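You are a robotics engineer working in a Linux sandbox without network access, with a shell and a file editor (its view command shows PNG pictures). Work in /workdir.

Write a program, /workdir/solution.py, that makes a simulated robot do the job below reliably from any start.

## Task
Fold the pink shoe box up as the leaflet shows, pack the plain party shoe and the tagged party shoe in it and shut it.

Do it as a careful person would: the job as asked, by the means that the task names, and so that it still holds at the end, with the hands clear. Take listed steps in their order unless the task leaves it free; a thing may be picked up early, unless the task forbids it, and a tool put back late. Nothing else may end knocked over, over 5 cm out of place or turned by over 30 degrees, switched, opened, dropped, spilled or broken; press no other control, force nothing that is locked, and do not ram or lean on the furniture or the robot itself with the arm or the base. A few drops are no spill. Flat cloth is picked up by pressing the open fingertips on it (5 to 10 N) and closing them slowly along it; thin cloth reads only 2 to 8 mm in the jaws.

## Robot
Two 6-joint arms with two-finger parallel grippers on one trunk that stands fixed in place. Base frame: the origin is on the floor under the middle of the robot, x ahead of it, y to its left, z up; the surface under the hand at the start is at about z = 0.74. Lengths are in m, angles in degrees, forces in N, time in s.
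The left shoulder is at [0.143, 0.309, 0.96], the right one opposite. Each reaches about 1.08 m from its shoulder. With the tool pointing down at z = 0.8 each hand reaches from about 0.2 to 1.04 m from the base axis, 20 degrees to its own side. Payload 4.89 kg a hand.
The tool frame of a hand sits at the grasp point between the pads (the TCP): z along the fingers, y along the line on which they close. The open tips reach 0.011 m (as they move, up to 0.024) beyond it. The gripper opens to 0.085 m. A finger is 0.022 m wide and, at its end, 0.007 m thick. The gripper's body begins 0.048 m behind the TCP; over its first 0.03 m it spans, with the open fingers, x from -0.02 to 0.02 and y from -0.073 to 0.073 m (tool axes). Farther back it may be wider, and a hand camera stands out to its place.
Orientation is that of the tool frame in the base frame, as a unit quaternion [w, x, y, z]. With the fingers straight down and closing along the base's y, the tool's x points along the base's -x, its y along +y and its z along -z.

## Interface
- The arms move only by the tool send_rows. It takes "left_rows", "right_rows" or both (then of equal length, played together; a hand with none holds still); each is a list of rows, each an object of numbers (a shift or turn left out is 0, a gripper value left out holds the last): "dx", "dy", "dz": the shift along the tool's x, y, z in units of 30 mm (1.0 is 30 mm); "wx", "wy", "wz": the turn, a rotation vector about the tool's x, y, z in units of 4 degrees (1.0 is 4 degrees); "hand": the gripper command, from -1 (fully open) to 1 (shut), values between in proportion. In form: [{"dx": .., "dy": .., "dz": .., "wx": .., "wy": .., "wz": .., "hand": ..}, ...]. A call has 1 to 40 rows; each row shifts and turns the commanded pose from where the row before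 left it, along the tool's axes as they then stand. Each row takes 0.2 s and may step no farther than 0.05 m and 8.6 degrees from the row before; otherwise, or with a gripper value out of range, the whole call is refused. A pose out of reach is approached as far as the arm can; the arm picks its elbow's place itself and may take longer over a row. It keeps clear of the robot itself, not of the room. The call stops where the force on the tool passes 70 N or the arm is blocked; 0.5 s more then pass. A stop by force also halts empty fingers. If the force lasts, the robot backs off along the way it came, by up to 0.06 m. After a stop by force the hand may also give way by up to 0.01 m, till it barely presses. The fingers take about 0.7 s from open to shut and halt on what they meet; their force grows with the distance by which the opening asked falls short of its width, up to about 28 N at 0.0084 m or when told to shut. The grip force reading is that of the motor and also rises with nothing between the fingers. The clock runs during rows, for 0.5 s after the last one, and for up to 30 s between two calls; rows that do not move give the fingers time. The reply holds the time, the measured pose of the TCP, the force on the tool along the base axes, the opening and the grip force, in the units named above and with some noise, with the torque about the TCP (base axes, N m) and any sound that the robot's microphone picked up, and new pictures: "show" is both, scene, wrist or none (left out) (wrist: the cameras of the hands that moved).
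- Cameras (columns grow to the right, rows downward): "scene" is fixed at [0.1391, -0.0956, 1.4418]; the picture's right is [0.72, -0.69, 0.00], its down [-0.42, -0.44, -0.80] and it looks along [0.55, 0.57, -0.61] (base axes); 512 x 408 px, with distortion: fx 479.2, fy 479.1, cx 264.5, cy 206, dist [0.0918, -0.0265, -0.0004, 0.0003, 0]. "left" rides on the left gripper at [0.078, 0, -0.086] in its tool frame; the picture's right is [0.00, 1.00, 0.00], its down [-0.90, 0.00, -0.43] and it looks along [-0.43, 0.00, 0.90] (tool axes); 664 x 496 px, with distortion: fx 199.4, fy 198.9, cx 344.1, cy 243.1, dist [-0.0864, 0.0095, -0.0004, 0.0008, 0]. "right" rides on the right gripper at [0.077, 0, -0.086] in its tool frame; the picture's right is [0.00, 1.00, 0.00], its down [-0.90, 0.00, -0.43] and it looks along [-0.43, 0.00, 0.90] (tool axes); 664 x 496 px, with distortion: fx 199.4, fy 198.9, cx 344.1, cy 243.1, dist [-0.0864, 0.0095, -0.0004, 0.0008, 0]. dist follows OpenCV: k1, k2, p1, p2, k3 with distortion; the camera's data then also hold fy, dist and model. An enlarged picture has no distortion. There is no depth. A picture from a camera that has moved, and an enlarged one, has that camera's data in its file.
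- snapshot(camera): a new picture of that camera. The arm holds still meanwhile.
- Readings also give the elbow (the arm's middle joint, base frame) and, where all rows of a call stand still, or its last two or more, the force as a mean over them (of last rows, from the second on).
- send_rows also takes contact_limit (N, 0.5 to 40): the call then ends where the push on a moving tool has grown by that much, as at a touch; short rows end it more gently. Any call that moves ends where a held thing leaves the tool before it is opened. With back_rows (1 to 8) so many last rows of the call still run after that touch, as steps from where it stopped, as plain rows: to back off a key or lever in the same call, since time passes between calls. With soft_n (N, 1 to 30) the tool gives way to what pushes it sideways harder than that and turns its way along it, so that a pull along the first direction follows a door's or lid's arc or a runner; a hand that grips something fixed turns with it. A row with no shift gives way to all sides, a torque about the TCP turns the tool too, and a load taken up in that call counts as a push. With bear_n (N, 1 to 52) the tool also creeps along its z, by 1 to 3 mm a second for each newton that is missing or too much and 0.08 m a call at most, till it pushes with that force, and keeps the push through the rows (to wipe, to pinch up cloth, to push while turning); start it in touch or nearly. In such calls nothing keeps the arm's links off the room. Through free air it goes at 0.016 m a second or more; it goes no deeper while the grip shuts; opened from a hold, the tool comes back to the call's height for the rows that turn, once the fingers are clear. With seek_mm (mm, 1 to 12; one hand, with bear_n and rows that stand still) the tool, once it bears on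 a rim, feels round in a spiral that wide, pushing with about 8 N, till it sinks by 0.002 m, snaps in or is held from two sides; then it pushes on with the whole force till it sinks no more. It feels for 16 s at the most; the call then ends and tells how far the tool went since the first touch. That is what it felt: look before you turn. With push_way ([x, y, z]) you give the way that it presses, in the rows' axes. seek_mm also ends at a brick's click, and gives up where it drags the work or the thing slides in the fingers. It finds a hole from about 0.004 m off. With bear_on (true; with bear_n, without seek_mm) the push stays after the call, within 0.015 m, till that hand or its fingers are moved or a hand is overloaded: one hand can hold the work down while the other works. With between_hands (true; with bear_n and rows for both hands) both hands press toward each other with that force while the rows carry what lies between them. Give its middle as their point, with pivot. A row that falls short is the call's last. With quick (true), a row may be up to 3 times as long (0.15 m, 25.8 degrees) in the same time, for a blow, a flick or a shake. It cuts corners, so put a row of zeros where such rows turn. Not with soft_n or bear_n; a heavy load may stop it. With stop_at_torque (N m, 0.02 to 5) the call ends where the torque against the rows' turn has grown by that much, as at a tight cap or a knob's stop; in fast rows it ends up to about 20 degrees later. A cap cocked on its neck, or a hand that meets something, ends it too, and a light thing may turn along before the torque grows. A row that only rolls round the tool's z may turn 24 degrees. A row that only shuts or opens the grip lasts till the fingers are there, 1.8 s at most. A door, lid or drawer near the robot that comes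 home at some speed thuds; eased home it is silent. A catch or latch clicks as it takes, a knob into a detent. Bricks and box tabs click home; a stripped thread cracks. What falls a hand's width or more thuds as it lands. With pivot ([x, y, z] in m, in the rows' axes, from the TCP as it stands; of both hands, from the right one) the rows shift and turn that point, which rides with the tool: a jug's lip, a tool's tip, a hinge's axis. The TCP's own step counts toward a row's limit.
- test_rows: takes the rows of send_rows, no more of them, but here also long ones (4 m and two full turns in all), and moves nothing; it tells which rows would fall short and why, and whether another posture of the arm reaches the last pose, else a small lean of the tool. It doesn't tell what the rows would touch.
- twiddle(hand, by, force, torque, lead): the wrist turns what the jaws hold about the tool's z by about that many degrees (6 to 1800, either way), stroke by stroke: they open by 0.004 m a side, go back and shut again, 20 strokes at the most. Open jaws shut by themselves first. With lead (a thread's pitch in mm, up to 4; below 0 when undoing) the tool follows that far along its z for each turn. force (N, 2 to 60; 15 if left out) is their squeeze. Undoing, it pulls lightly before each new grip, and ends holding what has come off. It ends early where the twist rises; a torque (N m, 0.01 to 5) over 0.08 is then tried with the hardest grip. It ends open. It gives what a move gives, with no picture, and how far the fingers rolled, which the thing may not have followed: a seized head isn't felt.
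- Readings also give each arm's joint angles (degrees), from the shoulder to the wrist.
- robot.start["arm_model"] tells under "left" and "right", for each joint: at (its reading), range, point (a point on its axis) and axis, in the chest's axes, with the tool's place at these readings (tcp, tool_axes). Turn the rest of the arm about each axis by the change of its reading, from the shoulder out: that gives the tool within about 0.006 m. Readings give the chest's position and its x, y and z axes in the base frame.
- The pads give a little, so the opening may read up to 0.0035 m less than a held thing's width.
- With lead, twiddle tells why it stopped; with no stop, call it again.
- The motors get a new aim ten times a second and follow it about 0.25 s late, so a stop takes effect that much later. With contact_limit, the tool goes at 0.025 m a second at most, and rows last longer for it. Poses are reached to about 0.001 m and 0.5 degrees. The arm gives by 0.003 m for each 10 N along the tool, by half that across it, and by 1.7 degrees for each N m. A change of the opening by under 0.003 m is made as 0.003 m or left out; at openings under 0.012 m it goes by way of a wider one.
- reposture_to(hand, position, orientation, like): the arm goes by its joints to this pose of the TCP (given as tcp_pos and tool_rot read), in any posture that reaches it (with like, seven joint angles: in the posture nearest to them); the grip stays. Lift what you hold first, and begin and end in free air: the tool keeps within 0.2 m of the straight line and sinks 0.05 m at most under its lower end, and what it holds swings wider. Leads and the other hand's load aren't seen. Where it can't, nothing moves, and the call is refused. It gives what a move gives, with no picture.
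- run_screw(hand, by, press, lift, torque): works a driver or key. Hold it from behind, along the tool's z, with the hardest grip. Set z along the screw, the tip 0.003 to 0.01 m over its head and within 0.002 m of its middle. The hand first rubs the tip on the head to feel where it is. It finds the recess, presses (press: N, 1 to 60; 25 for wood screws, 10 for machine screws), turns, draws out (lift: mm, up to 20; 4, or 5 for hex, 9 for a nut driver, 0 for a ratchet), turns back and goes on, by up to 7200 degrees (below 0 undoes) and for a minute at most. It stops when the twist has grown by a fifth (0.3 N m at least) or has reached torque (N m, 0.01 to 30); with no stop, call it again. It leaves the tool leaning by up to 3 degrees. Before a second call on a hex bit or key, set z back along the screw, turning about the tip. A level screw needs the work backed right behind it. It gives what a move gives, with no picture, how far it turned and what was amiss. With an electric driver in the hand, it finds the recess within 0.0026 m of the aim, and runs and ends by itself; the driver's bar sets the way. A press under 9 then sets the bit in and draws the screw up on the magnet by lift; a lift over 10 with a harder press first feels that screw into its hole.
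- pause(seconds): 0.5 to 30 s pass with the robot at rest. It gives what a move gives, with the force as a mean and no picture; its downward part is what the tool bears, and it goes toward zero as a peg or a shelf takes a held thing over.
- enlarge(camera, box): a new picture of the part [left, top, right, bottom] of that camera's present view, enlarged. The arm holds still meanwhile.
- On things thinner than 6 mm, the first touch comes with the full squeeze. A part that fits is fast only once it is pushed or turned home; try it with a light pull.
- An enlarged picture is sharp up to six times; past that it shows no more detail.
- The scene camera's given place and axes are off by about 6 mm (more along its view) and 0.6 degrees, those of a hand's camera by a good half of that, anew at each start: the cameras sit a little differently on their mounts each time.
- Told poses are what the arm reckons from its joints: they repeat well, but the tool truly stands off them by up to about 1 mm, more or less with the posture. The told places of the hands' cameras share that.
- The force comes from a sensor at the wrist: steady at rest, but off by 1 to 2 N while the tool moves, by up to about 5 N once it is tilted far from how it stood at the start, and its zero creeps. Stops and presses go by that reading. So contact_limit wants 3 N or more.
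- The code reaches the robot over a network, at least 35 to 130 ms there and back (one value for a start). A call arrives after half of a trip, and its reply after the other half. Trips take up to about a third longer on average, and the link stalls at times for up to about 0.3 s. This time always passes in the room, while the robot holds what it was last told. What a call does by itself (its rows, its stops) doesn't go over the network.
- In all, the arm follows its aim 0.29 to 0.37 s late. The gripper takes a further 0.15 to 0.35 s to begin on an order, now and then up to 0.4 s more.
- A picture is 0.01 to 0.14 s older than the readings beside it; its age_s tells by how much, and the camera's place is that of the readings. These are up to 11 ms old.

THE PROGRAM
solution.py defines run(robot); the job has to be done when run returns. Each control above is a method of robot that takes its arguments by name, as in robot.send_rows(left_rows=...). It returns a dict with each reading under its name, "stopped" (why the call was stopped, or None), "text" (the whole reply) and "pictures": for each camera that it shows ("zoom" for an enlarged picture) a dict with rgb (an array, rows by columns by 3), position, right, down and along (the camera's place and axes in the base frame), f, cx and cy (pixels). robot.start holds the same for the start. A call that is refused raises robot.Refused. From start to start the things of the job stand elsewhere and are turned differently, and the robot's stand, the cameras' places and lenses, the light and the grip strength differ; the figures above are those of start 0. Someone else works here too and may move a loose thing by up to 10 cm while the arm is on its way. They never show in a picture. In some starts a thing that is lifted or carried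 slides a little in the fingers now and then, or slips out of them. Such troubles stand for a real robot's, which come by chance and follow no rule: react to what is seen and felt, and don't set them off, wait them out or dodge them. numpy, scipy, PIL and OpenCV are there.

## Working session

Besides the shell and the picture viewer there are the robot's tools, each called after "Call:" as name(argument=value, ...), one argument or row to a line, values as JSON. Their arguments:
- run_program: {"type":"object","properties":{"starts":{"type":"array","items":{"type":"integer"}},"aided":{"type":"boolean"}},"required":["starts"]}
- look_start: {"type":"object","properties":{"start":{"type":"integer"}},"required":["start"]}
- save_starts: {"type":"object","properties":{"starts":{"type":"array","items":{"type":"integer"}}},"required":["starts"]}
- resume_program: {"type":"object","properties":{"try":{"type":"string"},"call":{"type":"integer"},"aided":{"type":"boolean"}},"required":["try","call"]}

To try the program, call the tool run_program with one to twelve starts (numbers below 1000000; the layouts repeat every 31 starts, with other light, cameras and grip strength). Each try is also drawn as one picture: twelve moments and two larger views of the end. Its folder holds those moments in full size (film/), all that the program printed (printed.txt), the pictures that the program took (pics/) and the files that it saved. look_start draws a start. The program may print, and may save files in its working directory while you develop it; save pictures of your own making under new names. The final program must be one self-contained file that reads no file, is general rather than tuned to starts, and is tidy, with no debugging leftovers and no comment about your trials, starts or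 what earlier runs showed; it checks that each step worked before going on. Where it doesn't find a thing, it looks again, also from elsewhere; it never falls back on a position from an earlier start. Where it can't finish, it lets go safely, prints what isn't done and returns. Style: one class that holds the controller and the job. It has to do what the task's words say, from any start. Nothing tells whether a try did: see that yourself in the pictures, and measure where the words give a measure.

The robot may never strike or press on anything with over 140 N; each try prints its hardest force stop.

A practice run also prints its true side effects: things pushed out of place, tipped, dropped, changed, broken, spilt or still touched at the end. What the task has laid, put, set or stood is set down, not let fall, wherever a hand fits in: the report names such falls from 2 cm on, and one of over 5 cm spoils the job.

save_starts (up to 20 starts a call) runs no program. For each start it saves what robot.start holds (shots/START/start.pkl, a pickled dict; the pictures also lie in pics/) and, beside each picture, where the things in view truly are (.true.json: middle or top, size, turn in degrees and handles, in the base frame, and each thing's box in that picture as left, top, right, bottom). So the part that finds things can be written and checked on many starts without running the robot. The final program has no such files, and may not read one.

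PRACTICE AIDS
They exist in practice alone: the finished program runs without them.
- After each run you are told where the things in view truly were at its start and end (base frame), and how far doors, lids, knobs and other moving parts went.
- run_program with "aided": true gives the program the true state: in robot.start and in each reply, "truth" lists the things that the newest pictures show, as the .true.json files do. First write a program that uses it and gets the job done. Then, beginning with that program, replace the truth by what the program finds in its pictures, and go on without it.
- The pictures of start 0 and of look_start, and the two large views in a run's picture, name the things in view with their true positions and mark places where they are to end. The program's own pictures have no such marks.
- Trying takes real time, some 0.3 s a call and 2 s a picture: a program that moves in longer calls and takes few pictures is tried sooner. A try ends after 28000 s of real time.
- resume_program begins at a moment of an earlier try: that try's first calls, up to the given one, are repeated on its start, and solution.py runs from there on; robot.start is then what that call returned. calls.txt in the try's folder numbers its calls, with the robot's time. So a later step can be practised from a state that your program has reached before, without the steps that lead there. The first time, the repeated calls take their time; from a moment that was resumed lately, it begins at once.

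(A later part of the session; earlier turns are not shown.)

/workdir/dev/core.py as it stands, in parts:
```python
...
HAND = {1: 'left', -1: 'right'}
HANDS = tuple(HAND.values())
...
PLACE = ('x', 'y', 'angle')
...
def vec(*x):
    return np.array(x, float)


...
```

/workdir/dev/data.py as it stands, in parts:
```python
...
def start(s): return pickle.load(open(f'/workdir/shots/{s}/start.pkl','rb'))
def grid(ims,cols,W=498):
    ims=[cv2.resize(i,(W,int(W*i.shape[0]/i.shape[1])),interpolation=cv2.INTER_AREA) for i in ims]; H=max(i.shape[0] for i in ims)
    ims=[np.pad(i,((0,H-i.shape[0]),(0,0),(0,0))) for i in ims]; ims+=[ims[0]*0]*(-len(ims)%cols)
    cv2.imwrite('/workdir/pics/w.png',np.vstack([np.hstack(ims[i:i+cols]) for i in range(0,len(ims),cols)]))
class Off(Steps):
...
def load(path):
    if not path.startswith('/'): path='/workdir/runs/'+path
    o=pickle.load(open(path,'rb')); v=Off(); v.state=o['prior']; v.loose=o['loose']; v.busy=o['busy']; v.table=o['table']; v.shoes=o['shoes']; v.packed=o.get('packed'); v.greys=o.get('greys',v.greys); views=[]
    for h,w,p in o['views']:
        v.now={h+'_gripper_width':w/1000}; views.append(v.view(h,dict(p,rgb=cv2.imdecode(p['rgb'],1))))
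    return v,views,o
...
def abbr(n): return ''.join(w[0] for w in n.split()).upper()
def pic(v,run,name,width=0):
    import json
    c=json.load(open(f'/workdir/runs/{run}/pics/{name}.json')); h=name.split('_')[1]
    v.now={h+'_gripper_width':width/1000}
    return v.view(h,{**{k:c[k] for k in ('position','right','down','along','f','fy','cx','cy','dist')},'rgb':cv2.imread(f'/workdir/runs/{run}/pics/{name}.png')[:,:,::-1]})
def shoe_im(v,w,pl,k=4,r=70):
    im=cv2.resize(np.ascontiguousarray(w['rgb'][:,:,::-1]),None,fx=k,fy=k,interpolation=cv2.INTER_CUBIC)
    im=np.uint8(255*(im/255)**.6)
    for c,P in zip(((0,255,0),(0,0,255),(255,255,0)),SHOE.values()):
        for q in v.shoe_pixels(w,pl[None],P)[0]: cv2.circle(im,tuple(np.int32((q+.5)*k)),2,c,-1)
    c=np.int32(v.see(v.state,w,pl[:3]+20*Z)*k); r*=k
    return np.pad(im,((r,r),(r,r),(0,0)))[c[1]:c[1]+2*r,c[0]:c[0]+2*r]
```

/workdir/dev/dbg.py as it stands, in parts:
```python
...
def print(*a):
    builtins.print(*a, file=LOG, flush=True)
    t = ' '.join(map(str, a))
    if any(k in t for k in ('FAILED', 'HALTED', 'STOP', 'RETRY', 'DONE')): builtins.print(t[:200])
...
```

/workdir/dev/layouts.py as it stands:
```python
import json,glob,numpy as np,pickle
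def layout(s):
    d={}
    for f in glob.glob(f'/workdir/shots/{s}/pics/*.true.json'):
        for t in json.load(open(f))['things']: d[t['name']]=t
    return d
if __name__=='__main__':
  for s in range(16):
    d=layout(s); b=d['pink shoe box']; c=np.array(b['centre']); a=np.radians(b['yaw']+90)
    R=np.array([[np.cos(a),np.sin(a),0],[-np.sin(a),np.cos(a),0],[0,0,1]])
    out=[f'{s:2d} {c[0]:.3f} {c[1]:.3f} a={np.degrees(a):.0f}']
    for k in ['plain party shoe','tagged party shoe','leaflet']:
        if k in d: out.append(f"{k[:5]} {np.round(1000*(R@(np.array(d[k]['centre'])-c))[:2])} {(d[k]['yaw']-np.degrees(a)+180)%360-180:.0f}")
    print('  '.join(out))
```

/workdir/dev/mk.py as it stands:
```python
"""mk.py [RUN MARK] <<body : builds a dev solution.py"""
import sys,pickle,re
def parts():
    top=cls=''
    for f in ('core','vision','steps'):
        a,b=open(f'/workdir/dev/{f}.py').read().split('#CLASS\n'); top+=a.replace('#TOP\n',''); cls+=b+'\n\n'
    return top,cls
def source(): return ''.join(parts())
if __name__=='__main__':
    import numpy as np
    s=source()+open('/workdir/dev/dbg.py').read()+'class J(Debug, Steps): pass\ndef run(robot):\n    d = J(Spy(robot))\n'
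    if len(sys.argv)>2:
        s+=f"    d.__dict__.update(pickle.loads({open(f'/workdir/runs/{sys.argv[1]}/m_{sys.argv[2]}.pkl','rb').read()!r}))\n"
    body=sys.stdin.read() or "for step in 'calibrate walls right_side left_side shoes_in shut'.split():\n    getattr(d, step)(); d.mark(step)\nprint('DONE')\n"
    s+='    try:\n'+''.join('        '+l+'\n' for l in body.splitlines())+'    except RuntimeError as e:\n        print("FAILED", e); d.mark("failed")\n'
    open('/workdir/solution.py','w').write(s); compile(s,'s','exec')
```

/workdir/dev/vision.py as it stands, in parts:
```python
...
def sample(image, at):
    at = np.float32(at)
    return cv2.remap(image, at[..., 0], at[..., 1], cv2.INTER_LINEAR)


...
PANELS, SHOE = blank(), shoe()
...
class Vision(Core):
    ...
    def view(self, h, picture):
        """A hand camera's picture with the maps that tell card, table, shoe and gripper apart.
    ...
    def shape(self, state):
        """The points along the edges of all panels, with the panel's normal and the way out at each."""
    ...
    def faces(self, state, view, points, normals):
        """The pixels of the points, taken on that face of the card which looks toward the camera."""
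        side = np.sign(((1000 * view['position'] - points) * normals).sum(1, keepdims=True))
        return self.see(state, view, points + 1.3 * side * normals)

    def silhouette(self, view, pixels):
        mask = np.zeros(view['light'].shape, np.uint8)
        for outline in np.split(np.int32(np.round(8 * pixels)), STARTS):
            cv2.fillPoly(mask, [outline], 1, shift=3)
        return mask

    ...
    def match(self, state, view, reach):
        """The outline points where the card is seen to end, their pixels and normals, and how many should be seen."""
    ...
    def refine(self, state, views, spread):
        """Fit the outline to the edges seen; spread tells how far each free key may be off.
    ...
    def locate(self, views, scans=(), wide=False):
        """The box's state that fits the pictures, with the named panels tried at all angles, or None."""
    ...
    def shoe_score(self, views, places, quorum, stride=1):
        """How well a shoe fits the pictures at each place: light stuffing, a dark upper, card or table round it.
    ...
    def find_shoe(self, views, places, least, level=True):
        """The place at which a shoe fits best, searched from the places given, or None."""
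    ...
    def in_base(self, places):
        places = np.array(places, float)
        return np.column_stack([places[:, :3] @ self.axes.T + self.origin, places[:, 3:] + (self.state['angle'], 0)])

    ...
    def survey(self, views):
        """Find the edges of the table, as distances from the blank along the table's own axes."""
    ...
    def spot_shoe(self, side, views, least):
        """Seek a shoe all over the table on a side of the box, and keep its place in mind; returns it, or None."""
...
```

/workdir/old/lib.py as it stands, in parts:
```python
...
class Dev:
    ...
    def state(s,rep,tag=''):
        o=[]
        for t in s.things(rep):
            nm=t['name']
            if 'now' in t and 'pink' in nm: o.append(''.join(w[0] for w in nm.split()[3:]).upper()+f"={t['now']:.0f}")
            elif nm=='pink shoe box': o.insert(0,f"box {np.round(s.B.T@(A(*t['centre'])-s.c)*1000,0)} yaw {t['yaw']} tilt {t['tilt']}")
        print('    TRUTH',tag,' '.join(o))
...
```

```bash
cd /workdir/dev; python3 - <<'EOF'
from data import *
ims=[]
for n,c in (('281_right',(180,60,520,320)),('287_left',(200,60,540,320)),('294_left',(220,60,480,260)),('295_right',(230,60,490,260)),('302_left',(220,60,480,260)),('338_right',(230,60,490,260))):
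    im=cv2.imread(f'/workdir/runs/085_start17/pics/{n}.png')[c[1]:c[3],c[0]:c[2]]
    ims.append(np.uint8(255*(cv2.resize(im,None,fx=2,fy=2,interpolation=cv2.INTER_CUBIC)/255)**.7))
grid(ims,3,440)
EOF
grep -E "shoe|fetched|down|stance|S " ../runs/086_start17/log.txt | tail -16 | cut -c1-200; cat ../runs/086_start19/log.txt | cut -c1-200; head -8 ../runs/086_start20/log.txt | cut -c1-400
```

```text
[214] shoe 1.85 [308.7 202.6 0. 1. 0. ] ERRplain[-0.9 -0.7 0. ] -0 t0
stance 40 0
[216] shoe 1.69 [310.4 205.3 0. 0.2 0. ] ERRplain[0.8 2. 0. ] -1 t0
[219] fetched |l [303 207 18] F[-0 -0 1] w40.5
[224] down |l [-4 9 21] F[ 0 -0 3] w40.5
[229] shoe 1.71 [ -6.3 2.4 2.6 -91.4 0. ] ERRplain[-0.2 1. -0.4] -2 t0
   S  plain[-7.  2. 23.] h-89 t0 z[0.743, 0.783] tagge[ 270. -207.   20.] h-20 t0 z[0.74, 0.78]
[239] shoe 1.74 [ 34.6 8.8 2.6 -86. 0. ] ERRplain[-0.7 0.5 -0.4] -4 t0
[241] shoe 1.73 [ 271.4 -188.8 0. -18.1 0. ] ERRtagge[-1.5 0.2 0. ] -1 t0
stance 0 0
[243] shoe 2.06 [ 272. -188.1 0. -15.7 0. ] ERRtagge[-1. 1.1 0. ] 2 t0
[246] fetched |r [ 263 -184 17] F[ 0 -1 0] w44.8
[251] down |r [-30 -8 29] F[ 0 -1 -0] w44.8
[256] shoe 1.54 [-28.5 0.8 2.6 90.6 0. ] ERRtagge[-2.4 -4. -0.4] 1 t0
   S  plain[35.  9. 23.] h-82 t0 z[0.743, 0.783] tagge[-33.   3.  23.] h90 t0 z[0.743, 0.783]
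=== shoes_in [256] t=590
[17] look 927/970 min0.00 d[ 2.5 -1.6] ERR[1. 1.2] -0.1
[36] look 950/968 min0.00 d[ 5.4 -4.2] ERR[1. 1.4] -0.2
[55] look 932/949 min0.00 d[ 5.3 -4.2] ERR[0.9 1.4] -0.1
FAILED the flat blank cannot be made out
=== failed [57] t=96
[17] look 1586/1628 min0.87 d[1.3 2.9] ERR[0.5 1.1] 0.2
[17] shoe 1.39 [334.4 153.8 0. -25.6 0. ] ERRplain[-0.2 3.5 0. ] -4 t0
[17] shoe 1.59 [ 97.2 -301.2 0. -17.6 0. ] ERRtagge[ 2.2 -0.2 0. ] 4 t0
=== calibrate [17] t=34
[18] HALTED |l [-66 66 150] F[ 1 -0 0] w0.0 |r [ 39 -95 146] F[0 0 1] w0.0 ## left hand out of reach, approached as far as the arm can: row 9 (row 9: the arm would meet the robot's body; short by 0.008 m and 1.0 degrees)
[27] look 472/478 min0.97 d[ 0.1 -0.3] ERR[0.7 0.8] 0.3 F=3
[27] RETRY the front wall does not stand
[28] HALTED |l [-65 67 150] F[ 1 -1 0] w0.0 |r [ 39 -94 146] F[ 0 -0 1] w0.0 ## left hand out of reach, approached as far as the arm can: row 9 (row 9: the arm would meet the robot's body; short by 0.01 m and 1.0 degrees)
```

View /workdir/pics/w.png

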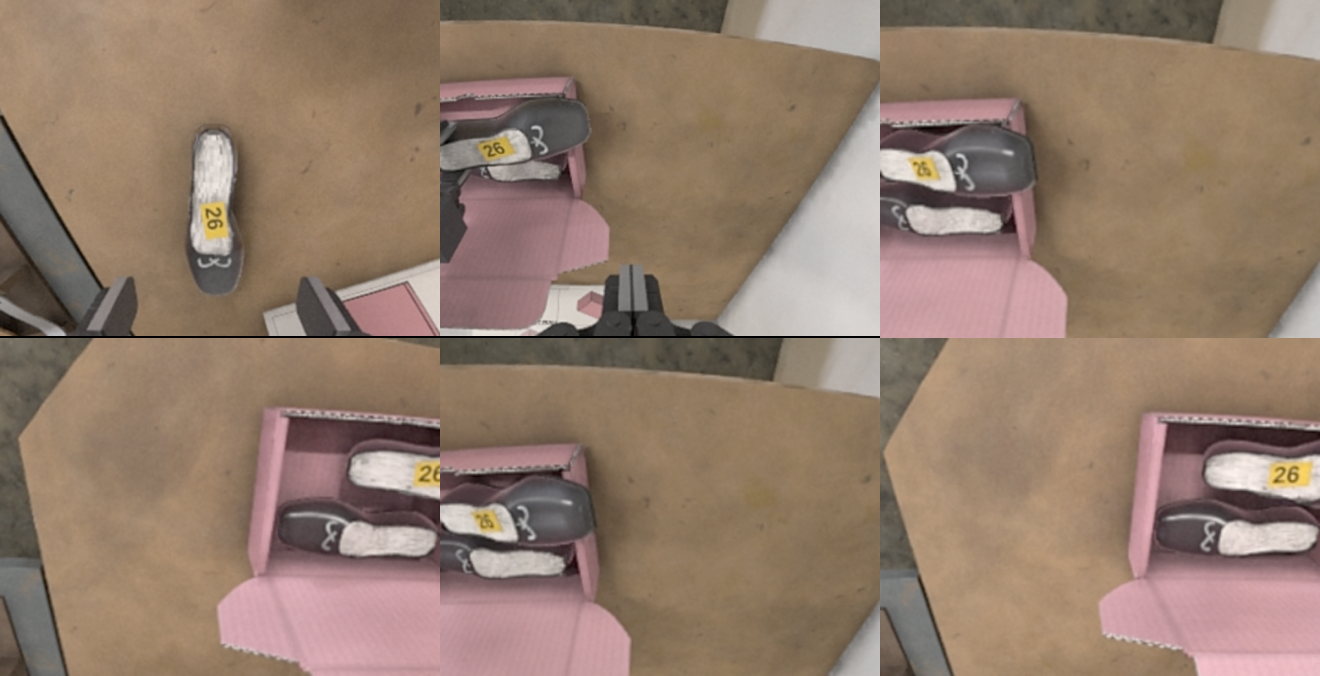

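```bash
cd /workdir/dev; python3 - <<'EOF'
from data import *
import json
o=pickle.load(open('/workdir/runs/086_start17/m_shoes_in.pkl','rb'))
v=Off(); v.__dict__.update(o); v.state.update(x=661,y=-9,angle=-46); v.packed=None
w=pic(v,'085_start17','279_right',0); pl=v.spot_shoe(-1,[w],1.2); print(pl,v.score)
w=pic(v,'085_start17','281_right',80); p2=v.find_shoe([w],pl[None],1.3); print(p2,v.score)
for n in ('281_right','287_left','294_left'):
    c=json.load(open(f'/workdir/runs/085_start17/pics/{n}.json')); print(n,{k:c[k] for k in c if k in('position','along','right')})
ims=[]
for n in ('287_left',):
    w=pic(v,'085_start17',n,0)
    pls=v.in_base([(-29,y,84,90,0) for y in range(-20,60,5)]); print(v.shoe_score([w],pls,.7))
    ims.append(np.uint8(255*(cv2.resize(w['rgb'][60:300,60:400,::-1].copy(),None,fx=3,fy=3,interpolation=cv2.INTER_CUBIC)/255)**.6))
    ims.append(shoe_im(v,w,v.in_base([(-29,0,84,90,0)])[0],r=100))
grid(ims,2,600)
EOF
sed -n 1,3p ../runs/085_start17/calls.txt; ls ../runs/085_start17 ../runs/085_start17/film
```

```text
[ 685.9 -332.6  740.   296.     0. ] 1.7384834
[ 686.9 -332.6  740.   297.6    0. ] 2.0492957
281_right {'position': [0.6487, -0.2565, 0.9745], 'right': [0.8976, 0.4409, -0.0006], 'along': [0.1864, -0.3807, -0.9057]}
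287_left {'position': [0.6329, 0.2265, 1.0873], 'right': [0.665, 0.7468, 0.0046], 'along': [0.5522, -0.4876, -0.6762]}
294_left {'position': [0.6329, 0.2264, 1.0873], 'right': [0.665, 0.7468, 0.0047], 'along': [0.5522, -0.4876, -0.6762]}
[-0.8 -0.7 -0.5 -0.5 -0.3 -0.1 -0.1 -0.1 -0.1 -0.1 -0.2 -0.1 -0.1 -0.1 -0.3 -0.1]
1 4.0 s send_rows
2 4.0 s snapshot
3 4.1 s snapshot
../runs/085_start17:
calls.txt
film
film.png
pics
printed.txt
solution.py

../runs/085_start17/film:
00_0s.png
01_28s.png
02_59s.png
03_98s.png
04_127s.png
05_162s.png
06_216s.png
07_281s.png
08_353s.png
09_445s.png
10_552s.png
11_658s.png
```

View /workdir/pics/w.png

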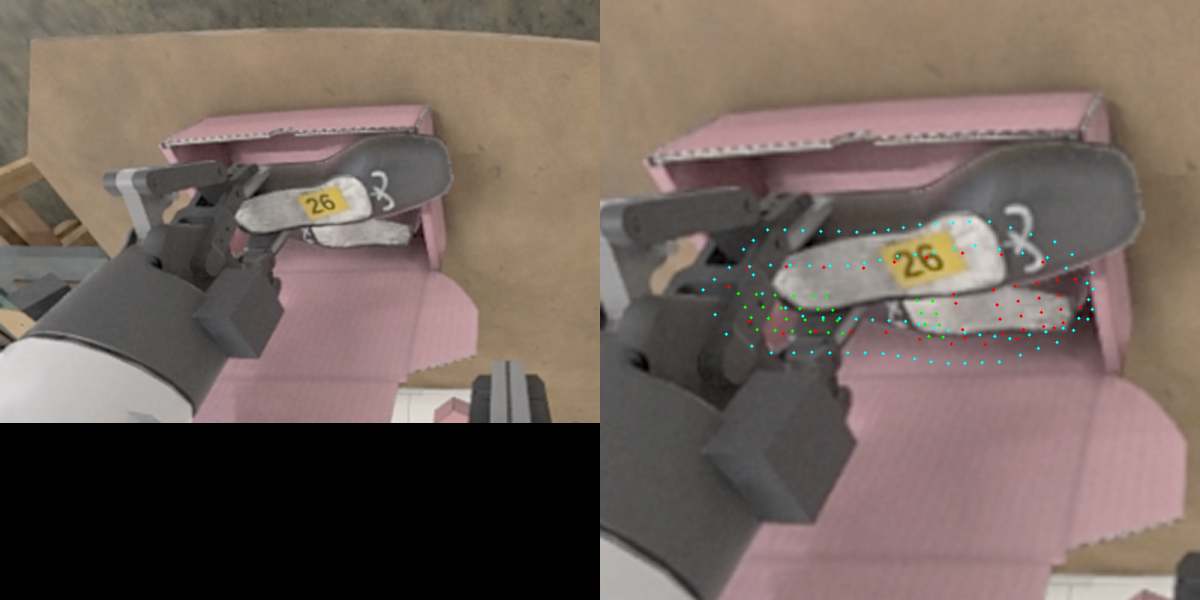

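```bash
cd /workdir/dev; python3 - <<'EOF'
from data import *
v,views,o=load('086_start19/b_017.pkl')
print([ (w['hand'],v.match(o['state'],w,3)[0].size,v.match(o['state'],w,3)[3]) for w in views], o['greys'])
ims=[]
for i in (0,1,3,6):
    w=views[i]; ims.append(w['rgb'][:,:,::-1].copy())
    P,N,_=v.shape(o['state']); m=v.silhouette(w,v.faces(o['state'],w,P,N))>0
    m&=w['clear']>0
    print(w['hand'],'tint',np.percentile(w['tint'][m],[5,50,95])*100,'light',np.percentile(w['light'][m],[5,50,95]),'rgb',np.median(w['rgb'][m],0),'glare',(w['fair'][m]==0).mean(), 'grey',np.median(w['rgb'][-50:,300:390],(0,1)))
ims+=[cv2.imread('/workdir/runs/085_start20/pics/000_scene.png'),cv2.imread('/workdir/runs/085_start20/pics/002_left.png')]
grid(ims,3,440)
EOF
```

```text
[('left', 326, np.int64(328)), ('right', 0, np.int64(1)), ('left', 175, np.int64(200)), ('left', 263, np.int64(264)), ('left', 169, np.int64(175)), ('right', 0, np.int64(1)), ('right', 0, np.int64(1)), ('right', 0, np.int64(0))] {'left': [np.float32(-0.060616493), np.float32(-0.0664649), np.float32(-0.07460749), np.float32(-0.019361973), np.float32(0.010637283), np.float32(-0.0664649), np.float32(-0.07460749), np.float32(-0.019361973), np.float32(0.010637283)], 'right': [np.float32(-0.014775753), np.float32(-0.06446338), np.float32(-0.040903807), np.float32(-0.022110462), np.float32(-0.00916934), np.float32(-0.06446338), np.float32(-0.040903807), np.float32(-0.022110462), np.float32(-0.00916934)]}
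left tint [34.5 40.1 41.4] light [167.3 198.7 233.4] rgb [217. 167. 195.] glare 0.050987727074739295 grey [21. 21. 23.]
right tint [-0.2  0.   7.9] light [253.2 260.6 260.9] rgb [255. 255. 255.] glare 0.9583510211782463 grey [39. 39. 43.]
left tint [30.  38.8 40.8] light [169.8 196.5 217.2] rgb [213. 166. 193.] glare 0.0 grey [22. 19. 22.]
right tint [-0.2  0.   0.6] light [259.3 260.7 260.9] rgb [255. 255. 255.] glare 0.9787670387960279 grey [51. 48. 52.]
```

View /workdir/pics/w.png

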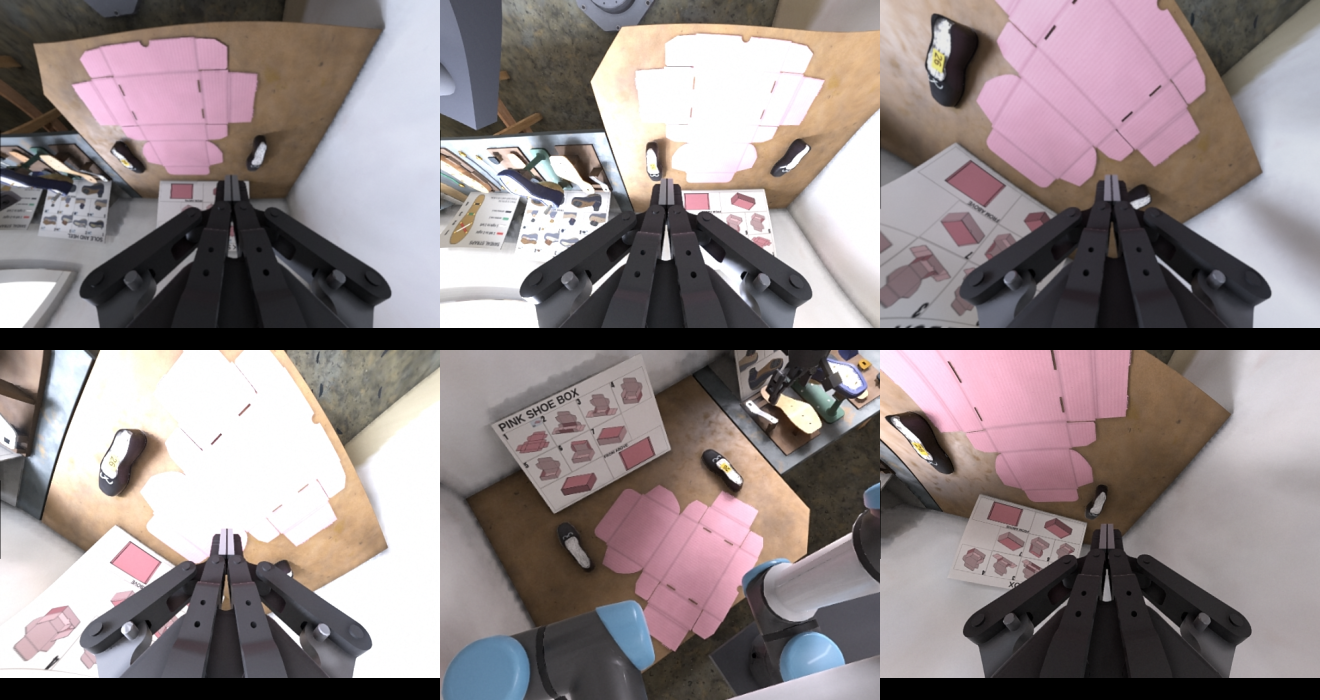

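```bash
cd /workdir; ls shots | sort -n | tr '\n' ' '; cat dev/layouts.py | cut -c1-200; grep -h -E "arrange|===" runs/07[6-9]_start62/log.txt | head -14 | cut -c1-150
```

```text
0 1 2 3 4 5 6 7 8 9 10 11 12 13 14 15 import json,glob,numpy as np,pickle
def layout(s):
    d={}
    for f in glob.glob(f'/workdir/shots/{s}/pics/*.true.json'):
        for t in json.load(open(f))['things']: d[t['name']]=t
    return d
if __name__=='__main__':
  for s in range(16):
    d=layout(s); b=d['pink shoe box']; c=np.array(b['centre']); a=np.radians(b['yaw']+90)
    R=np.array([[np.cos(a),np.sin(a),0],[-np.sin(a),np.cos(a),0],[0,0,1]])
    out=[f'{s:2d} {c[0]:.3f} {c[1]:.3f} a={np.degrees(a):.0f}']
    for k in ['plain party shoe','tagged party shoe','leaflet']:
        if k in d: out.append(f"{k[:5]} {np.round(1000*(R@(np.array(d[k]['centre'])-c))[:2])} {(d[k]['yaw']-np.degrees(a)+180)%360-180:.0f}")
    print('  '.join(out))grep: runs/07[6-9]_start62/log.txt: No such file or directory
```

Call:
save_starts(
  starts=[311,312,313,314,315,316,317,318,319,320,321,322,323,324,325,326,327,328,329,330],
)

```text
shots/311: start.pkl, pics/000_scene.true.json, pics/000_right.true.json, pics/000_left.true.json
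shots/312: start.pkl, pics/000_scene.true.json, pics/000_right.true.json, pics/000_left.true.json
shots/313: start.pkl, pics/000_scene.true.json, pics/000_right.true.json, pics/000_left.true.json
shots/314: start.pkl, pics/000_scene.true.json, pics/000_right.true.json, pics/000_left.true.json
shots/315: start.pkl, pics/000_scene.true.json, pics/000_right.true.json, pics/000_left.true.json
shots/316: start.pkl, pics/000_scene.true.json, pics/000_right.true.json, pics/000_left.true.json
shots/317: start.pkl, pics/000_scene.true.json, pics/000_right.true.json, pics/000_left.true.json
shots/318: start.pkl, pics/000_scene.true.json, pics/000_right.true.json, pics/000_left.true.json
shots/319: start.pkl, pics/000_scene.true.json, pics/000_right.true.json, pics/000_left.true.json
shots/320: start.pkl, pics/000_scene.true.json, pics/000_right.true.json, pics/000_left.true.json
shots/321: start.pkl, pics/000_scene.true.json, pics/000_right.true.json, pics/000_left.true.json
shots/322: start.pkl, pics/000_scene.true.json, pics/000_right.true.json, pics/000_left.true.json
shots/323: start.pkl, pics/000_scene.true.json, pics/000_right.true.json, pics/000_left.true.json
shots/324: start.pkl, pics/000_scene.true.json, pics/000_right.true.json, pics/000_left.true.json
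shots/325: start.pkl, pics/000_scene.true.json, pics/000_right.true.json, pics/000_left.true.json
shots/326: start.pkl, pics/000_scene.true.json, pics/000_right.true.json, pics/000_left.true.json
shots/327: start.pkl, pics/000_scene.true.json, pics/000_right.true.json, pics/000_left.true.json
shots/328: start.pkl, pics/000_scene.true.json, pics/000_right.true.json, pics/000_left.true.json
shots/329: start.pkl, pics/000_scene.true.json, pics/000_right.true.json, pics/000_left.true.json
shots/330: start.pkl, pics/000_scene.true.json, pics/000_right.true.json, pics/000_left.true.json
```

Call:
save_starts(
  starts=[341,342,343,344,345,346,347,348,349,350,351,352,353,354,355,356,357,358,359,360],
)

```text
shots/341: start.pkl, pics/000_scene.true.json, pics/000_right.true.json, pics/000_left.true.json
shots/342: start.pkl, pics/000_scene.true.json, pics/000_right.true.json, pics/000_left.true.json
shots/343: start.pkl, pics/000_scene.true.json, pics/000_right.true.json, pics/000_left.true.json
shots/344: start.pkl, pics/000_scene.true.json, pics/000_right.true.json, pics/000_left.true.json
shots/345: start.pkl, pics/000_scene.true.json, pics/000_right.true.json, pics/000_left.true.json
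shots/346: start.pkl, pics/000_scene.true.json, pics/000_right.true.json, pics/000_left.true.json
shots/347: start.pkl, pics/000_scene.true.json, pics/000_right.true.json, pics/000_left.true.json
shots/348: start.pkl, pics/000_scene.true.json, pics/000_right.true.json, pics/000_left.true.json
shots/349: start.pkl, pics/000_scene.true.json, pics/000_right.true.json, pics/000_left.true.json
shots/350: start.pkl, pics/000_scene.true.json, pics/000_right.true.json, pics/000_left.true.json
shots/351: start.pkl, pics/000_scene.true.json, pics/000_right.true.json, pics/000_left.true.json
shots/352: start.pkl, pics/000_scene.true.json, pics/000_right.true.json, pics/000_left.true.json
shots/353: start.pkl, pics/000_scene.true.json, pics/000_right.true.json, pics/000_left.true.json
shots/354: start.pkl, pics/000_scene.true.json, pics/000_right.true.json, pics/000_left.true.json
shots/355: start.pkl, pics/000_scene.true.json, pics/000_right.true.json, pics/000_left.true.json
shots/356: start.pkl, pics/000_scene.true.json, pics/000_right.true.json, pics/000_left.true.json
shots/357: start.pkl, pics/000_scene.true.json, pics/000_right.true.json, pics/000_left.true.json
shots/358: start.pkl, pics/000_scene.true.json, pics/000_right.true.json, pics/000_left.true.json
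shots/359: start.pkl, pics/000_scene.true.json, pics/000_right.true.json, pics/000_left.true.json
shots/360: start.pkl, pics/000_scene.true.json, pics/000_right.true.json, pics/000_left.true.json
```

Call:
save_starts(
  starts=[372,373,374,375,376,377,378,379,380,381,382,383,384,385,386,387,388,389,391,392],
)

```text
shots/372: start.pkl, pics/000_scene.true.json, pics/000_right.true.json, pics/000_left.true.json
shots/373: start.pkl, pics/000_scene.true.json, pics/000_right.true.json, pics/000_left.true.json
shots/374: start.pkl, pics/000_scene.true.json, pics/000_right.true.json, pics/000_left.true.json
shots/375: start.pkl, pics/000_scene.true.json, pics/000_right.true.json, pics/000_left.true.json
shots/376: start.pkl, pics/000_scene.true.json, pics/000_right.true.json, pics/000_left.true.json
shots/377: start.pkl, pics/000_scene.true.json, pics/000_right.true.json, pics/000_left.true.json
shots/378: start.pkl, pics/000_scene.true.json, pics/000_right.true.json, pics/000_left.true.json
shots/379: start.pkl, pics/000_scene.true.json, pics/000_right.true.json, pics/000_left.true.json
shots/380: start.pkl, pics/000_scene.true.json, pics/000_right.true.json, pics/000_left.true.json
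shots/381: start.pkl, pics/000_scene.true.json, pics/000_right.true.json, pics/000_left.true.json
shots/382: start.pkl, pics/000_scene.true.json, pics/000_right.true.json, pics/000_left.true.json
shots/383: start.pkl, pics/000_scene.true.json, pics/000_right.true.json, pics/000_left.true.json
shots/384: start.pkl, pics/000_scene.true.json, pics/000_right.true.json, pics/000_left.true.json
shots/385: start.pkl, pics/000_scene.true.json, pics/000_right.true.json, pics/000_left.true.json
shots/386: start.pkl, pics/000_scene.true.json, pics/000_right.true.json, pics/000_left.true.json
shots/387: start.pkl, pics/000_scene.true.json, pics/000_right.true.json, pics/000_left.true.json
shots/388: start.pkl, pics/000_scene.true.json, pics/000_right.true.json, pics/000_left.true.json
shots/389: start.pkl, pics/000_scene.true.json, pics/000_right.true.json, pics/000_left.true.json
shots/391: start.pkl, pics/000_scene.true.json, pics/000_right.true.json, pics/000_left.true.json
shots/392: start.pkl, pics/000_scene.true.json, pics/000_right.true.json, pics/000_left.true.json
```

```bash
cd /workdir/dev; cat > expo.py <<'EOF'
from data import *
import os
rows=[]
for s in sorted(map(int,os.listdir('/workdir/shots'))):
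    st=start(s); b=layout(s)['pink shoe box']
    v=Off(); v.now=st; state=dict.fromkeys(PLACE+tuple(PANELS),0.); state.update(x=1000*b['centre'][0],y=1000*b['centre'][1],angle=b['yaw']+90)
    for h in HANDS:
        w=v.view(h,st['pictures'][h]); P,N,_=v.shape(state); m=cv2.erode(v.silhouette(w,v.faces(state,w,P,N)),np.ones((5,5)))>0; m&=w['clear']>0
        if m.sum()<300: continue
        px=w['rgb'][m]; rows.append((np.median(px[:,1]),s,h[0],np.median(px,0),(px.min(1)>248).mean(),(px.max(1)>251).mean(),np.percentile(w['tint'][m],[10,50])))
rows.sort(key=lambda r:r[0]); print(len(rows),np.percentile([r[0] for r in rows],[0,5,25,50,75,90,95,100]))
for r in rows[:5]+rows[-16:]: print(r[1],r[2],r[3],'white %.2f sat %.2f'%r[4:6],(100*r[6]).round())
EOF
python3 expo.py; ls ../runs | grep -E "start(0|31|62)$" | tail -4
```

```text
152 [ 94.  103.  115.  133.5 161.2 176.9 183.  235. ]
347 l [126.  94. 106.] white 0.00 sat 0.00 [38. 39.]
348 l [139.  98. 103.] white 0.00 sat 0.00 [37. 39.]
7 r [136.  99. 111.] white 0.00 sat 0.00 [41. 42.]
348 r [138.  99. 104.] white 0.00 sat 0.00 [36. 37.]
372 r [139.  99. 109.] white 0.00 sat 0.00 [40. 41.]
322 l [241. 177. 188.] white 0.00 sat 0.34 [21. 35.]
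349 r [231. 177. 189.] white 0.00 sat 0.20 [27. 32.]
377 r [235. 177. 195.] white 0.00 sat 0.03 [34. 37.]
8 l [241. 178. 186.] white 0.00 sat 0.05 [20. 34.]
321 l [239. 181. 189.] white 0.00 sat 0.19 [14. 31.]
13 l [229. 183. 209.] white 0.11 sat 0.35 [ 4. 35.]
342 l [247. 183. 193.] white 0.01 sat 0.41 [13. 34.]
352 l [237. 183. 199.] white 0.00 sat 0.18 [26. 33.]
374 r [226. 183. 198.] white 0.00 sat 0.00 [15. 29.]
12 r [251. 189. 199.] white 0.00 sat 0.49 [19. 33.]
6 r [253. 191. 200.] white 0.00 sat 0.60 [23. 32.]
321 r [242. 194. 208.] white 0.03 sat 0.12 [ 8. 28.]
6 l [248. 198. 209.] white 0.00 sat 0.30 [19. 27.]
342 r [254. 199. 203.] white 0.09 sat 0.70 [ 3. 26.]
382 l [254. 206. 233.] white 0.03 sat 0.59 [12. 31.]
12 l [252. 235. 253.] white 0.35 sat 0.59 [-0. 14.]
070_start0
071_start31
072_start62
073_start62
```

```bash
cd /workdir/dev; python3 - <<'EOF'
from data import *
import os,re
ims=[cv2.imread(f'/workdir/{p}.png') for p in ('runs/085_start19/pics/000_right','runs/085_start19/pics/003_right','shots/329/pics/000_right','shots/360/pics/000_right')]
print([i.mean().round() for i in ims]); grid(ims,4,330)
rows=[]
for f in sorted(glob.glob('/workdir/runs/0[6-8]*/b_01[5-9].pkl')):
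    try: v,views,o=load(f)
    except Exception as e: continue
    if len(views)<8: continue
    for h in HANDS:
        px=[]
        for w in views:
            if w['hand']!=h: continue
            P,N,_=v.shape(o['state']); m=cv2.erode(v.silhouette(w,v.faces(o['state'],w,P,N)),np.ones((5,5)))>0; px.append(w['rgb'][m&(w['clear']>0)])
        px=np.vstack(px); rows.append((int(np.median(px[:,1])),f.split('/')[-2][9:]+h[0],round((px.min(1)>248).mean(),2)))
rows=sorted(set(rows)); print(len(rows),rows[:4],[(a,b,float(c)) for a,b,c in rows[-14:]])
EOF
grep -h -E "arrange|===" ../runs/072_start62/log.txt ../runs/073_start62/log.txt| cut -c1-150
```

```text
[np.float64(174.0), np.float64(163.0), np.float64(85.0), np.float64(102.0)]
61 [(98, '7r', np.float64(0.0)), (100, '36r', np.float64(0.0)), (101, '63l', np.float64(0.0)), (102, '15l', np.float64(0.0))] [(172, '20r', 0.02), (175, '39l', 0.0), (175, '42l', 0.0), (176, '6r', 0.0), (178, '6l', 0.0), (180, '19l', 0.0), (181, '39r', 0.0), (181, '8r', 0.01), (190, '42r', 0.0), (201, '12r', 0.02), (204, '12r', 0.03), (211, '12l', 0.18), (217, '12l', 0.18), (255, '19r', 0.97)]
=== calibrate [17] t=32
arrange (630, 10, -45) [554.4 477.8   0. ] -908.6 -> [494.4 447.8 -17.2] -78.2
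arrange (630, 10, -45) [493.6 448.5 -17. ] -78.2 -> [496.6 448.5 -17.8] -78.2
=== walls [83] t=203
arrange (640, 0, -46) [486.3 457.1 -15.3] -374.7 -> [594.3 445.1 -16.8] -53.1
arrange (640, 0, -46) [593.5 445.2 -16.8] -53.1 -> [602.5 445.2 -18.3] -52.7
=== right_side [139] t=350
arrange (590, -20, -22) [594.3 449.3 -16.5] -182.2 -> [570.3 323.3  -1.5] -40.1
arrange (590, -20, -22) [569.4 323.8  -1.4] -40.1 -> [569.4 323.8  -1.4] -40.1
=== left_side [193] t=493
arrange (620, 0, -42) [565.9 327.5  -1.2] -204.7 -> [556.9 414.5  -2.7] -54.6
arrange (620, 0, -42) [555.8 415.   -2.3] -54.7 -> [558.8 412.   -2.3] -54.6
=== shoes_in [250] t=596
arrange (575, -10, -22) [560.5 411.6  -3.3] -761.7 -> [617.5 252.6 -23.6] -55.0
arrange (575, -10, -22) [616.2 252.6 -23.5] -55.2 -> [616.2 252.6 -23.5] -55.2
=== failed [323] t=771
arrange (575, -10, -22) [560.5 411.6  -3.3] -761.7 -> [617.5 252.6 -23.6] -55.0
arrange (575, -10, -22) [617.2 252.5 -23.6] -55.0 -> [617.2 252.5 -23.6] -55.0
=== shut [54] t=721
```

View /workdir/pics/w.png

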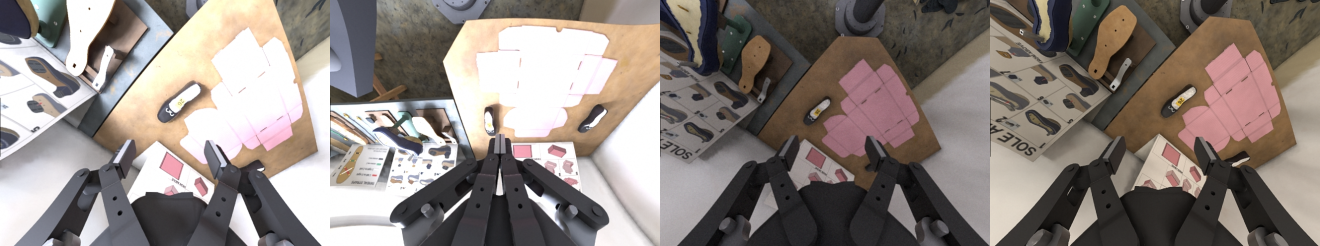

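```bash
cd /workdir/dev; cat > gain.py <<'EOF'
"gain.py LEVEL : re-runs stored looks with the card's green level raised to LEVEL (0 = as is)"
from data import *
from multiprocessing import Pool
cv2.setNumThreads(1)
LEVEL=float(sys.argv[1]); RUNS=['081_start34','081_start38','081_start43','081_start44','086_start17','072_start62']+sys.argv[2:]
def level(run):
    v,views,o=load(sorted(glob.glob(f'/workdir/runs/{run}/b_*.pkl'))[0]); out={}
    for h in HANDS:
        px=[]
        for w in views:
            if w['hand']!=h: continue
            P,N,_=v.shape(o['state']); px.append(w['rgb'][(v.silhouette(w,v.faces(o['state'],w,P,N))>0)&(w['clear']>0)])
        out[h]=LEVEL/np.median(np.vstack(px)[:,1]) if LEVEL else 1
    return out
def one(a):
    f,g=a; v,views,o=load(f)
    if LEVEL:
        views=[]
        for h,w,p in o['views']:
            v.now={h+'_gripper_width':w/1000}; views.append(v.view(h,dict(p,rgb=np.uint8(np.clip(cv2.imdecode(p['rgb'],1)*g[h],0,255)))))
    name=f.split('runs/')[1][:-4]; t=o['truth']
    if 'place' in o:
        return None
    if len(views)==8:
        st,c=v.refine(v.state,views,{**dict.fromkeys(PLACE,20),**{(h,i):s for h in HANDS for i,s in enumerate((2,2,5,.3,.3,.3))}})
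        v.state=st; tab=o['table']; v.survey(views); m=pickle.load(open(f.rsplit('/',1)[0]+'/m_calibrate.pkl','rb'))
        sh=[v.spot_shoe(s,views,.9) for s in HAND]
        print(name,'cal',(c[:,0]/(c[:,1]+1e-9)).min().round(2),c.sum(0),vec(*(st[k]-t[k] for k in PLACE)),'table',vec(*(v.table[k]-m['table'][k] for k in('angle','front','left','right'))),[None if p is None else (p-m['shoes'][s])[[0,1,3]] for s,p in zip(HAND,sh) if s in m['shoes']],flush=True); return None
    ok=v.locate(views,o['scans']); st=v.got; ref={**o['state'],**t}
    e=np.hypot(st['x']-ref['x'],st['y']-ref['y']); ea=abs(st['angle']-ref['angle']); es=max([abs(st[k]-ref[k]) for k in o['scans']],default=0); r=v.counts[:,0].sum()/(v.counts[:,1].sum()+1)
    if ok is None or e>3 or ea>1.3 or es>22: print(name,'ok' if ok else 'NONE',v.counts.sum(0),'e %.1f %.1f'%(e,ea),[(abbr(k),round(st[k]),round(ref[k])) for k in o['scans']],flush=True)
    return e,ea,es,r
if __name__=='__main__':
    jobs=[]
    for run in RUNS:
        g=level(run); jobs+=[(f,g) for f in sorted(glob.glob(f'/workdir/runs/{run}/b_*.pkl'))]
    r=np.array([x for x in Pool(2).map(one,jobs,4) if x]); print(len(r),'e,ea,es,ratio pct 5/50/95:',np.percentile(r,[5,50,95],axis=0).T.round(2).tolist())
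EOF
time OMP_NUM_THREADS=1 OPENBLAS_NUM_THREADS=1 python3 gain.py 0
```

```text
081_start34/b_017 cal 0.95 [2239 2322] [ 0.9 -0.6  0. ] table [0. 0. 0. 0.] [array([ 0.6, -0.2,  0. ]), array([-0.4, -0.2,  0. ])]
081_start38/b_017 cal 0.93 [1714 1773] [1.1 0.3 0.1] table [0. 0. 0. 0.] [array([0., 0., 0.]), array([ 0., -0., -0.])]
081_start38/b_193 ok [365 519] e 5.2 0.1 []
081_start38/b_250 ok [327 448] e 3.6 0.4 []
081_start38/b_300 ok [698 783] e 0.8 0.1 [('L', 87, 87), ('T', 82, 82), ('LW', 89, 88), ('RW', 65, 89)]
081_start43/b_017 cal 0.86 [1927 2041] [-0.9 -0.2  0.1] table [0. 0. 0. 4.] [array([ 0.4, -0.4,  0. ]), array([-0.1, -2.2, -1.6])]
081_start43/b_203 ok [432 545] e 4.1 0.9 []
081_start43/b_271 ok [422 577] e 5.3 0.7 []
081_start43/b_310 ok [637 779] e 0.9 0.8 [('L', 88, 88), ('T', 82, 82), ('LW', 88, 88), ('RW', 64, 88)]
081_start44/b_017 cal 0.97 [2179 2214] [-0.8 -0.1 -0.3] table [-0.  0.  0.  0.] [array([0., 0., 0.]), array([ 0.3, -0.3,  0. ])]
081_start44/b_320 ok [283 326] e 3.6 0.6 []
081_start44/b_338 ok [696 798] e 1.5 0.0 [('L', 87, 90), ('T', 82, 82), ('LW', 89, 88), ('RW', 64, 88)]
086_start17/b_017 cal 0.95 [2301 2341] [-1.   0.8  0.1] table [0. 0. 0. 0.] [array([0., 0., 0.]), array([0., 0., 0.])]
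072_start62/b_017 cal 0.97 [2191 2232] [-0.9 -0.7  0.4] table [-0.  0.  0.  0.] [array([ 0., -0.,  0.]), array([-0., -0.,  0.])]
072_start62/b_302 ok [671 793] e 0.5 0.2 [('L', 87, 87), ('T', 81, 81), ('LW', 88, 88), ('RW', 65, 88)]
241 e,ea,es,ratio pct 5/50/95: [[0.34, 1.02, 2.12], [0.03, 0.26, 0.69], [0.0, 0.0, 4.64], [0.75, 0.88, 0.96]]
real	0m50.240s
user	1m31.917s
sys	0m3.428s
```

```bash
cd /workdir/dev; cat > /tmp/ed.py <<'EOF'
S={f:open(f'/workdir/dev/{f}.py').read() for f in ('core','vision','steps')}
def R(a,b):
    hits=[f for f in S if a in S[f]]
    assert len(hits)==1 and S[hits[0]].count(a)==1,(a,hits)
    S[hits[0]]=S[hits[0]].replace(a,b)
def save():
    for f in S: open(f'/workdir/dev/{f}.py','w').write(S[f])
EOF
cp /tmp/ed.py ed.py; python3 - <<'EOF'
from ed import *
R('''        The grey gripper at the foot of each picture gives the camera's colour cast.
''','''        The grey gripper at the foot of each picture gives the camera's colour cast. What is burnt out to white may be
        card, and is given the card's hue.
''')
R('''        sharp = np.float32(picture['rgb'])
''','''        sharp = np.float32(picture['rgb'])
        burnt = np.clip((sharp[..., 2] - 236) / 16, 0, 1)
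        sharp += burnt[..., None] * (sharp[..., 1:2] * np.float32([1.3, 1, 1.17]) - sharp)
''')
R('''        pink, glare = (tint > 0.19) & (light > 55), soft.max(2) > 257
''','''        pink, glare, white = (tint > 0.19) & (light > 55), soft[..., 0] > 257, cv2.blur(burnt, (3, 3)) > 0.5
''')
R('''        ground = cv2.GaussianBlur(np.float32(np.dstack([pink | table | glare, (pink | table) & ~glare])), (0, 0), 1)
        evidence = np.select([pink, table, glare | (light < 55)], [1, -1, 0], -0.3)
''','''        ground = cv2.GaussianBlur(np.float32(np.dstack([pink | table | glare, (pink | table) & ~white])), (0, 0), 1)
        evidence = np.select([white, pink, table, glare | (light < 55)], [0.5, 1, -1, 0], -0.3)
''')
R("fair=clear * ~glare,","fair=clear * ~white,")
R('''        due &= (sample(view['fair'], near)[:, 0] > 0.9) & (sample(view['maps'], near)[:, 0, 2] > 0.5)''',
'''        due &= (sample(view['fair'], near)[:, 2] > 0.9) & (sample(view['maps'][..., 1] * view['clear'], near)[:, 0] > 0.5)''')
save()
EOF
export OMP_NUM_THREADS=1 OPENBLAS_NUM_THREADS=1; python3 gain.py 0 086_start19; echo; python3 gain.py 300 | cut -c1-170 | head -60
```

```text
081_start34/b_017 cal 0.94 [2165 2244] [ 0.9 -0.6  0. ] table [0. 0. 0. 0.] [array([-0. ,  0.1,  0. ]), array([0., 0., 0.])]
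081_start38/b_017 cal 0.83 [1992 2205] [1.4 0.4 0.2] table [ 0.1  0.   0.  20. ] [array([0.5, 0.4, 0. ]), array([ 1.4, -0. ,  0. ])]
081_start38/b_193 ok [426 601] e 5.3 0.2 []
081_start38/b_300 ok [690 778] e 0.7 0.1 [('L', 87, 87), ('T', 82, 82), ('LW', 89, 88), ('RW', 65, 89)]
081_start43/b_017 cal 0.86 [2039 2195] [-1.  -0.3  0.1] table [0. 0. 0. 4.] [array([ 0.3, -0.3,  0. ]), array([  43.8,  -47.6, -212. ])]
081_start43/b_203 ok [432 545] e 4.1 0.9 []
081_start43/b_271 ok [416 585] e 4.6 0.6 []
081_start43/b_310 ok [637 779] e 0.9 0.8 [('L', 88, 88), ('T', 82, 82), ('LW', 88, 88), ('RW', 64, 88)]
081_start44/b_017 cal 0.94 [2218 2270] [-0.9 -0.2 -0.3] table [ 0.7 -4.  -4.  -4. ] [array([-0.1, -0.5,  0. ]), array([-0.3, -0.4, -0.8])]
081_start44/b_320 ok [280 323] e 3.5 0.6 []
081_start44/b_338 ok [696 798] e 1.5 0.0 [('L', 87, 90), ('T', 82, 82), ('LW', 89, 88), ('RW', 64, 88)]
086_start17/b_017 cal 0.97 [2215 2250] [-1.   0.8  0.1] table [0. 0. 0. 0.] [array([-0.,  0.,  0.]), array([ 0., -0.,  0.])]
072_start62/b_017 cal 0.97 [2129 2167] [-0.9 -0.6  0.4] table [0. 0. 0. 0.] [array([-0.3, -0.5,  0. ]), array([-0.,  0.,  0.])]
072_start62/b_302 ok [671 793] e 0.5 0.2 [('L', 87, 87), ('T', 81, 81), ('LW', 88, 88), ('RW', 65, 88)]

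081_start34/b_017 cal 0.79 [2011 2235] [ 0.5 -0.7  0.1] table [ 1.5  0.  -8.  -8. ] [array([0.4, 0.1, 0. ]), array([-1. , -0.1,  0. ])]
081_start34/b_313 ok [364 542] e 0.8 0.5 [('L', 34, 87), ('T', -6, 82), ('LW', 46, 88), ('RW', -142, 88)]
081_start38/b_100 ok [206 287] e 1.2 0.3 [('RBE', -21, 91)]
081_start38/b_017 cal 0.72 [1335 1561] [0.5 0.5 0. ] table [  2.9  20.   -8.  -40. ] [array([-0.2,  0.7, -0.8]), array([ 0.2, -0.4, -0. ])]
081_start38/b_106 ok [233 310] e 0.9 0.2 [('RFE', -3, 94)]
081_start38/b_020 NONE [ 77 117] e 26.2 0.3 []
081_start38/b_130 ok [419 594] e 0.6 0.1 [('RO', 21, 90)]
081_start38/b_221 ok [254 326] e 3.1 0.4 []
081_start38/b_300 ok [293 469] e 0.5 0.1 [('L', 48, 87), ('T', -9, 82), ('LW', 40, 88), ('RW', 87, 89)]
081_start43/b_017 cal 0.59 [1541 2126] [-1.4 -1.2 -0. ] table [ -1.6  -8.    8.  216. ] [array([-0.6, -0.1, -0.8]), array([ -52.4,  245. , -194.4])]
081_start43/b_117 ok [313 350] e 1.3 0.4 [('RFE', 132, 94)]
081_start43/b_142 ok [457 738] e 0.3 0.2 [('RO', 48, 90)]
081_start43/b_310 ok [542 693] e 1.7 0.7 [('L', 89, 88), ('T', 83, 82), ('LW', 66, 88), ('RW', 66, 88)]
081_start44/b_017 cal 0.64 [1789 2236] [-1.8 -0.4 -0.1] table [ -3.6  -8.   20.  128. ] [array([0.8, 0.2, 0. ]), array([-1.3, -6. ,  0.8])]
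081_start44/b_117 ok [335 375] e 1.0 0.0 [('RFE', 134, 94)]
081_start44/b_338 ok [468 636] e 2.2 0.2 [('L', 86, 90), ('T', 90, 82), ('LW', 62, 88), ('RW', 88, 88)]
086_start17/b_017 cal 0.72 [1976 2256] [-1.3  0.8  0.1] table [ 0.7  0.   0.  -4. ] [array([ 1. ,  0.1, -0.8]), array([-0.8, -1.6,  0. ])]
086_start17/b_222 ok [185 292] e 5.2 0.1 []
086_start17/b_311 ok [580 731] e 0.9 0.3 [('L', 88, 90), ('T', 90, 90), ('LW', 65, 88), ('RW', 88, 89)]
072_start62/b_017 cal 0.75 [1865 2106] [-0.9 -0.9  0.4] table [-0.7  0.   8.   0. ] [array([3. , 2.7, 1.6]), array([ 0.4, -0.2, -0.8])]
072_start62/b_113 ok [257 315] e 1.5 0.3 [('RFE', 117, 91)]
072_start62/b_273 ok [479 639] e 1.0 0.2 [('T', 0, 39)]
072_start62/b_302 ok [352 493] e 0.7 0.1 [('L', 41, 87), ('T', -12, 81), ('LW', 62, 88), ('RW', 40, 88)]
072_start62/b_312 ok [365 484] e 0.4 0.0 [('L', 41, 87), ('T', -9, 81), ('LW', 64, 88), ('RW', 40, 88)]
072_start62/b_322 ok [365 492] e 0.5 0.3 [('L', 41, 87), ('T', -14, 90), ('LW', 65, 88), ('RW', 41, 88)]
241 e,ea,es,ratio pct 5/50/95: [[0.28, 1.05, 2.47], [0.03, 0.3, 0.67], [0.0, 0.0, 26.2], [0.67, 0.77, 0.88]]multiprocessing.pool.RemoteTraceback: 
"""
Traceback (most recent call last):
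  File "/workdir/dev/gain.py", line 26, in one
    v.state=st; tab=o['table']; v.survey(views); m=pickle.load(open(f.rsplit('/',1)[0]+'/m_calibrate.pkl','rb'))
                                                               ~~~~^^^^^^^^^^^^^^^^^^^^^^^^^^^^^^^^^^^^^^^^^^^^
FileNotFoundError: [Errno 2] No such file or directory: '/workdir/runs/086_start19/m_calibrate.pkl'
"""

The above exception was the direct cause of the following exception:

Traceback (most recent call last):
  File "/workdir/dev/gain.py", line 37, in <module>
    r=np.array([x for x in Pool(2).map(one,jobs,4) if x]); print(len(r),'e,ea,es,ratio pct 5/50/95:',np.percentile(r,[5,50,95],axis=0).T.round(2).tolist())
                           ~~~~~~~~~~~^^^^^^^^^^^^
FileNotFoundError: [Errno 2] No such file or directory: '/workdir/runs/086_start19/m_calibrate.pkl'
```

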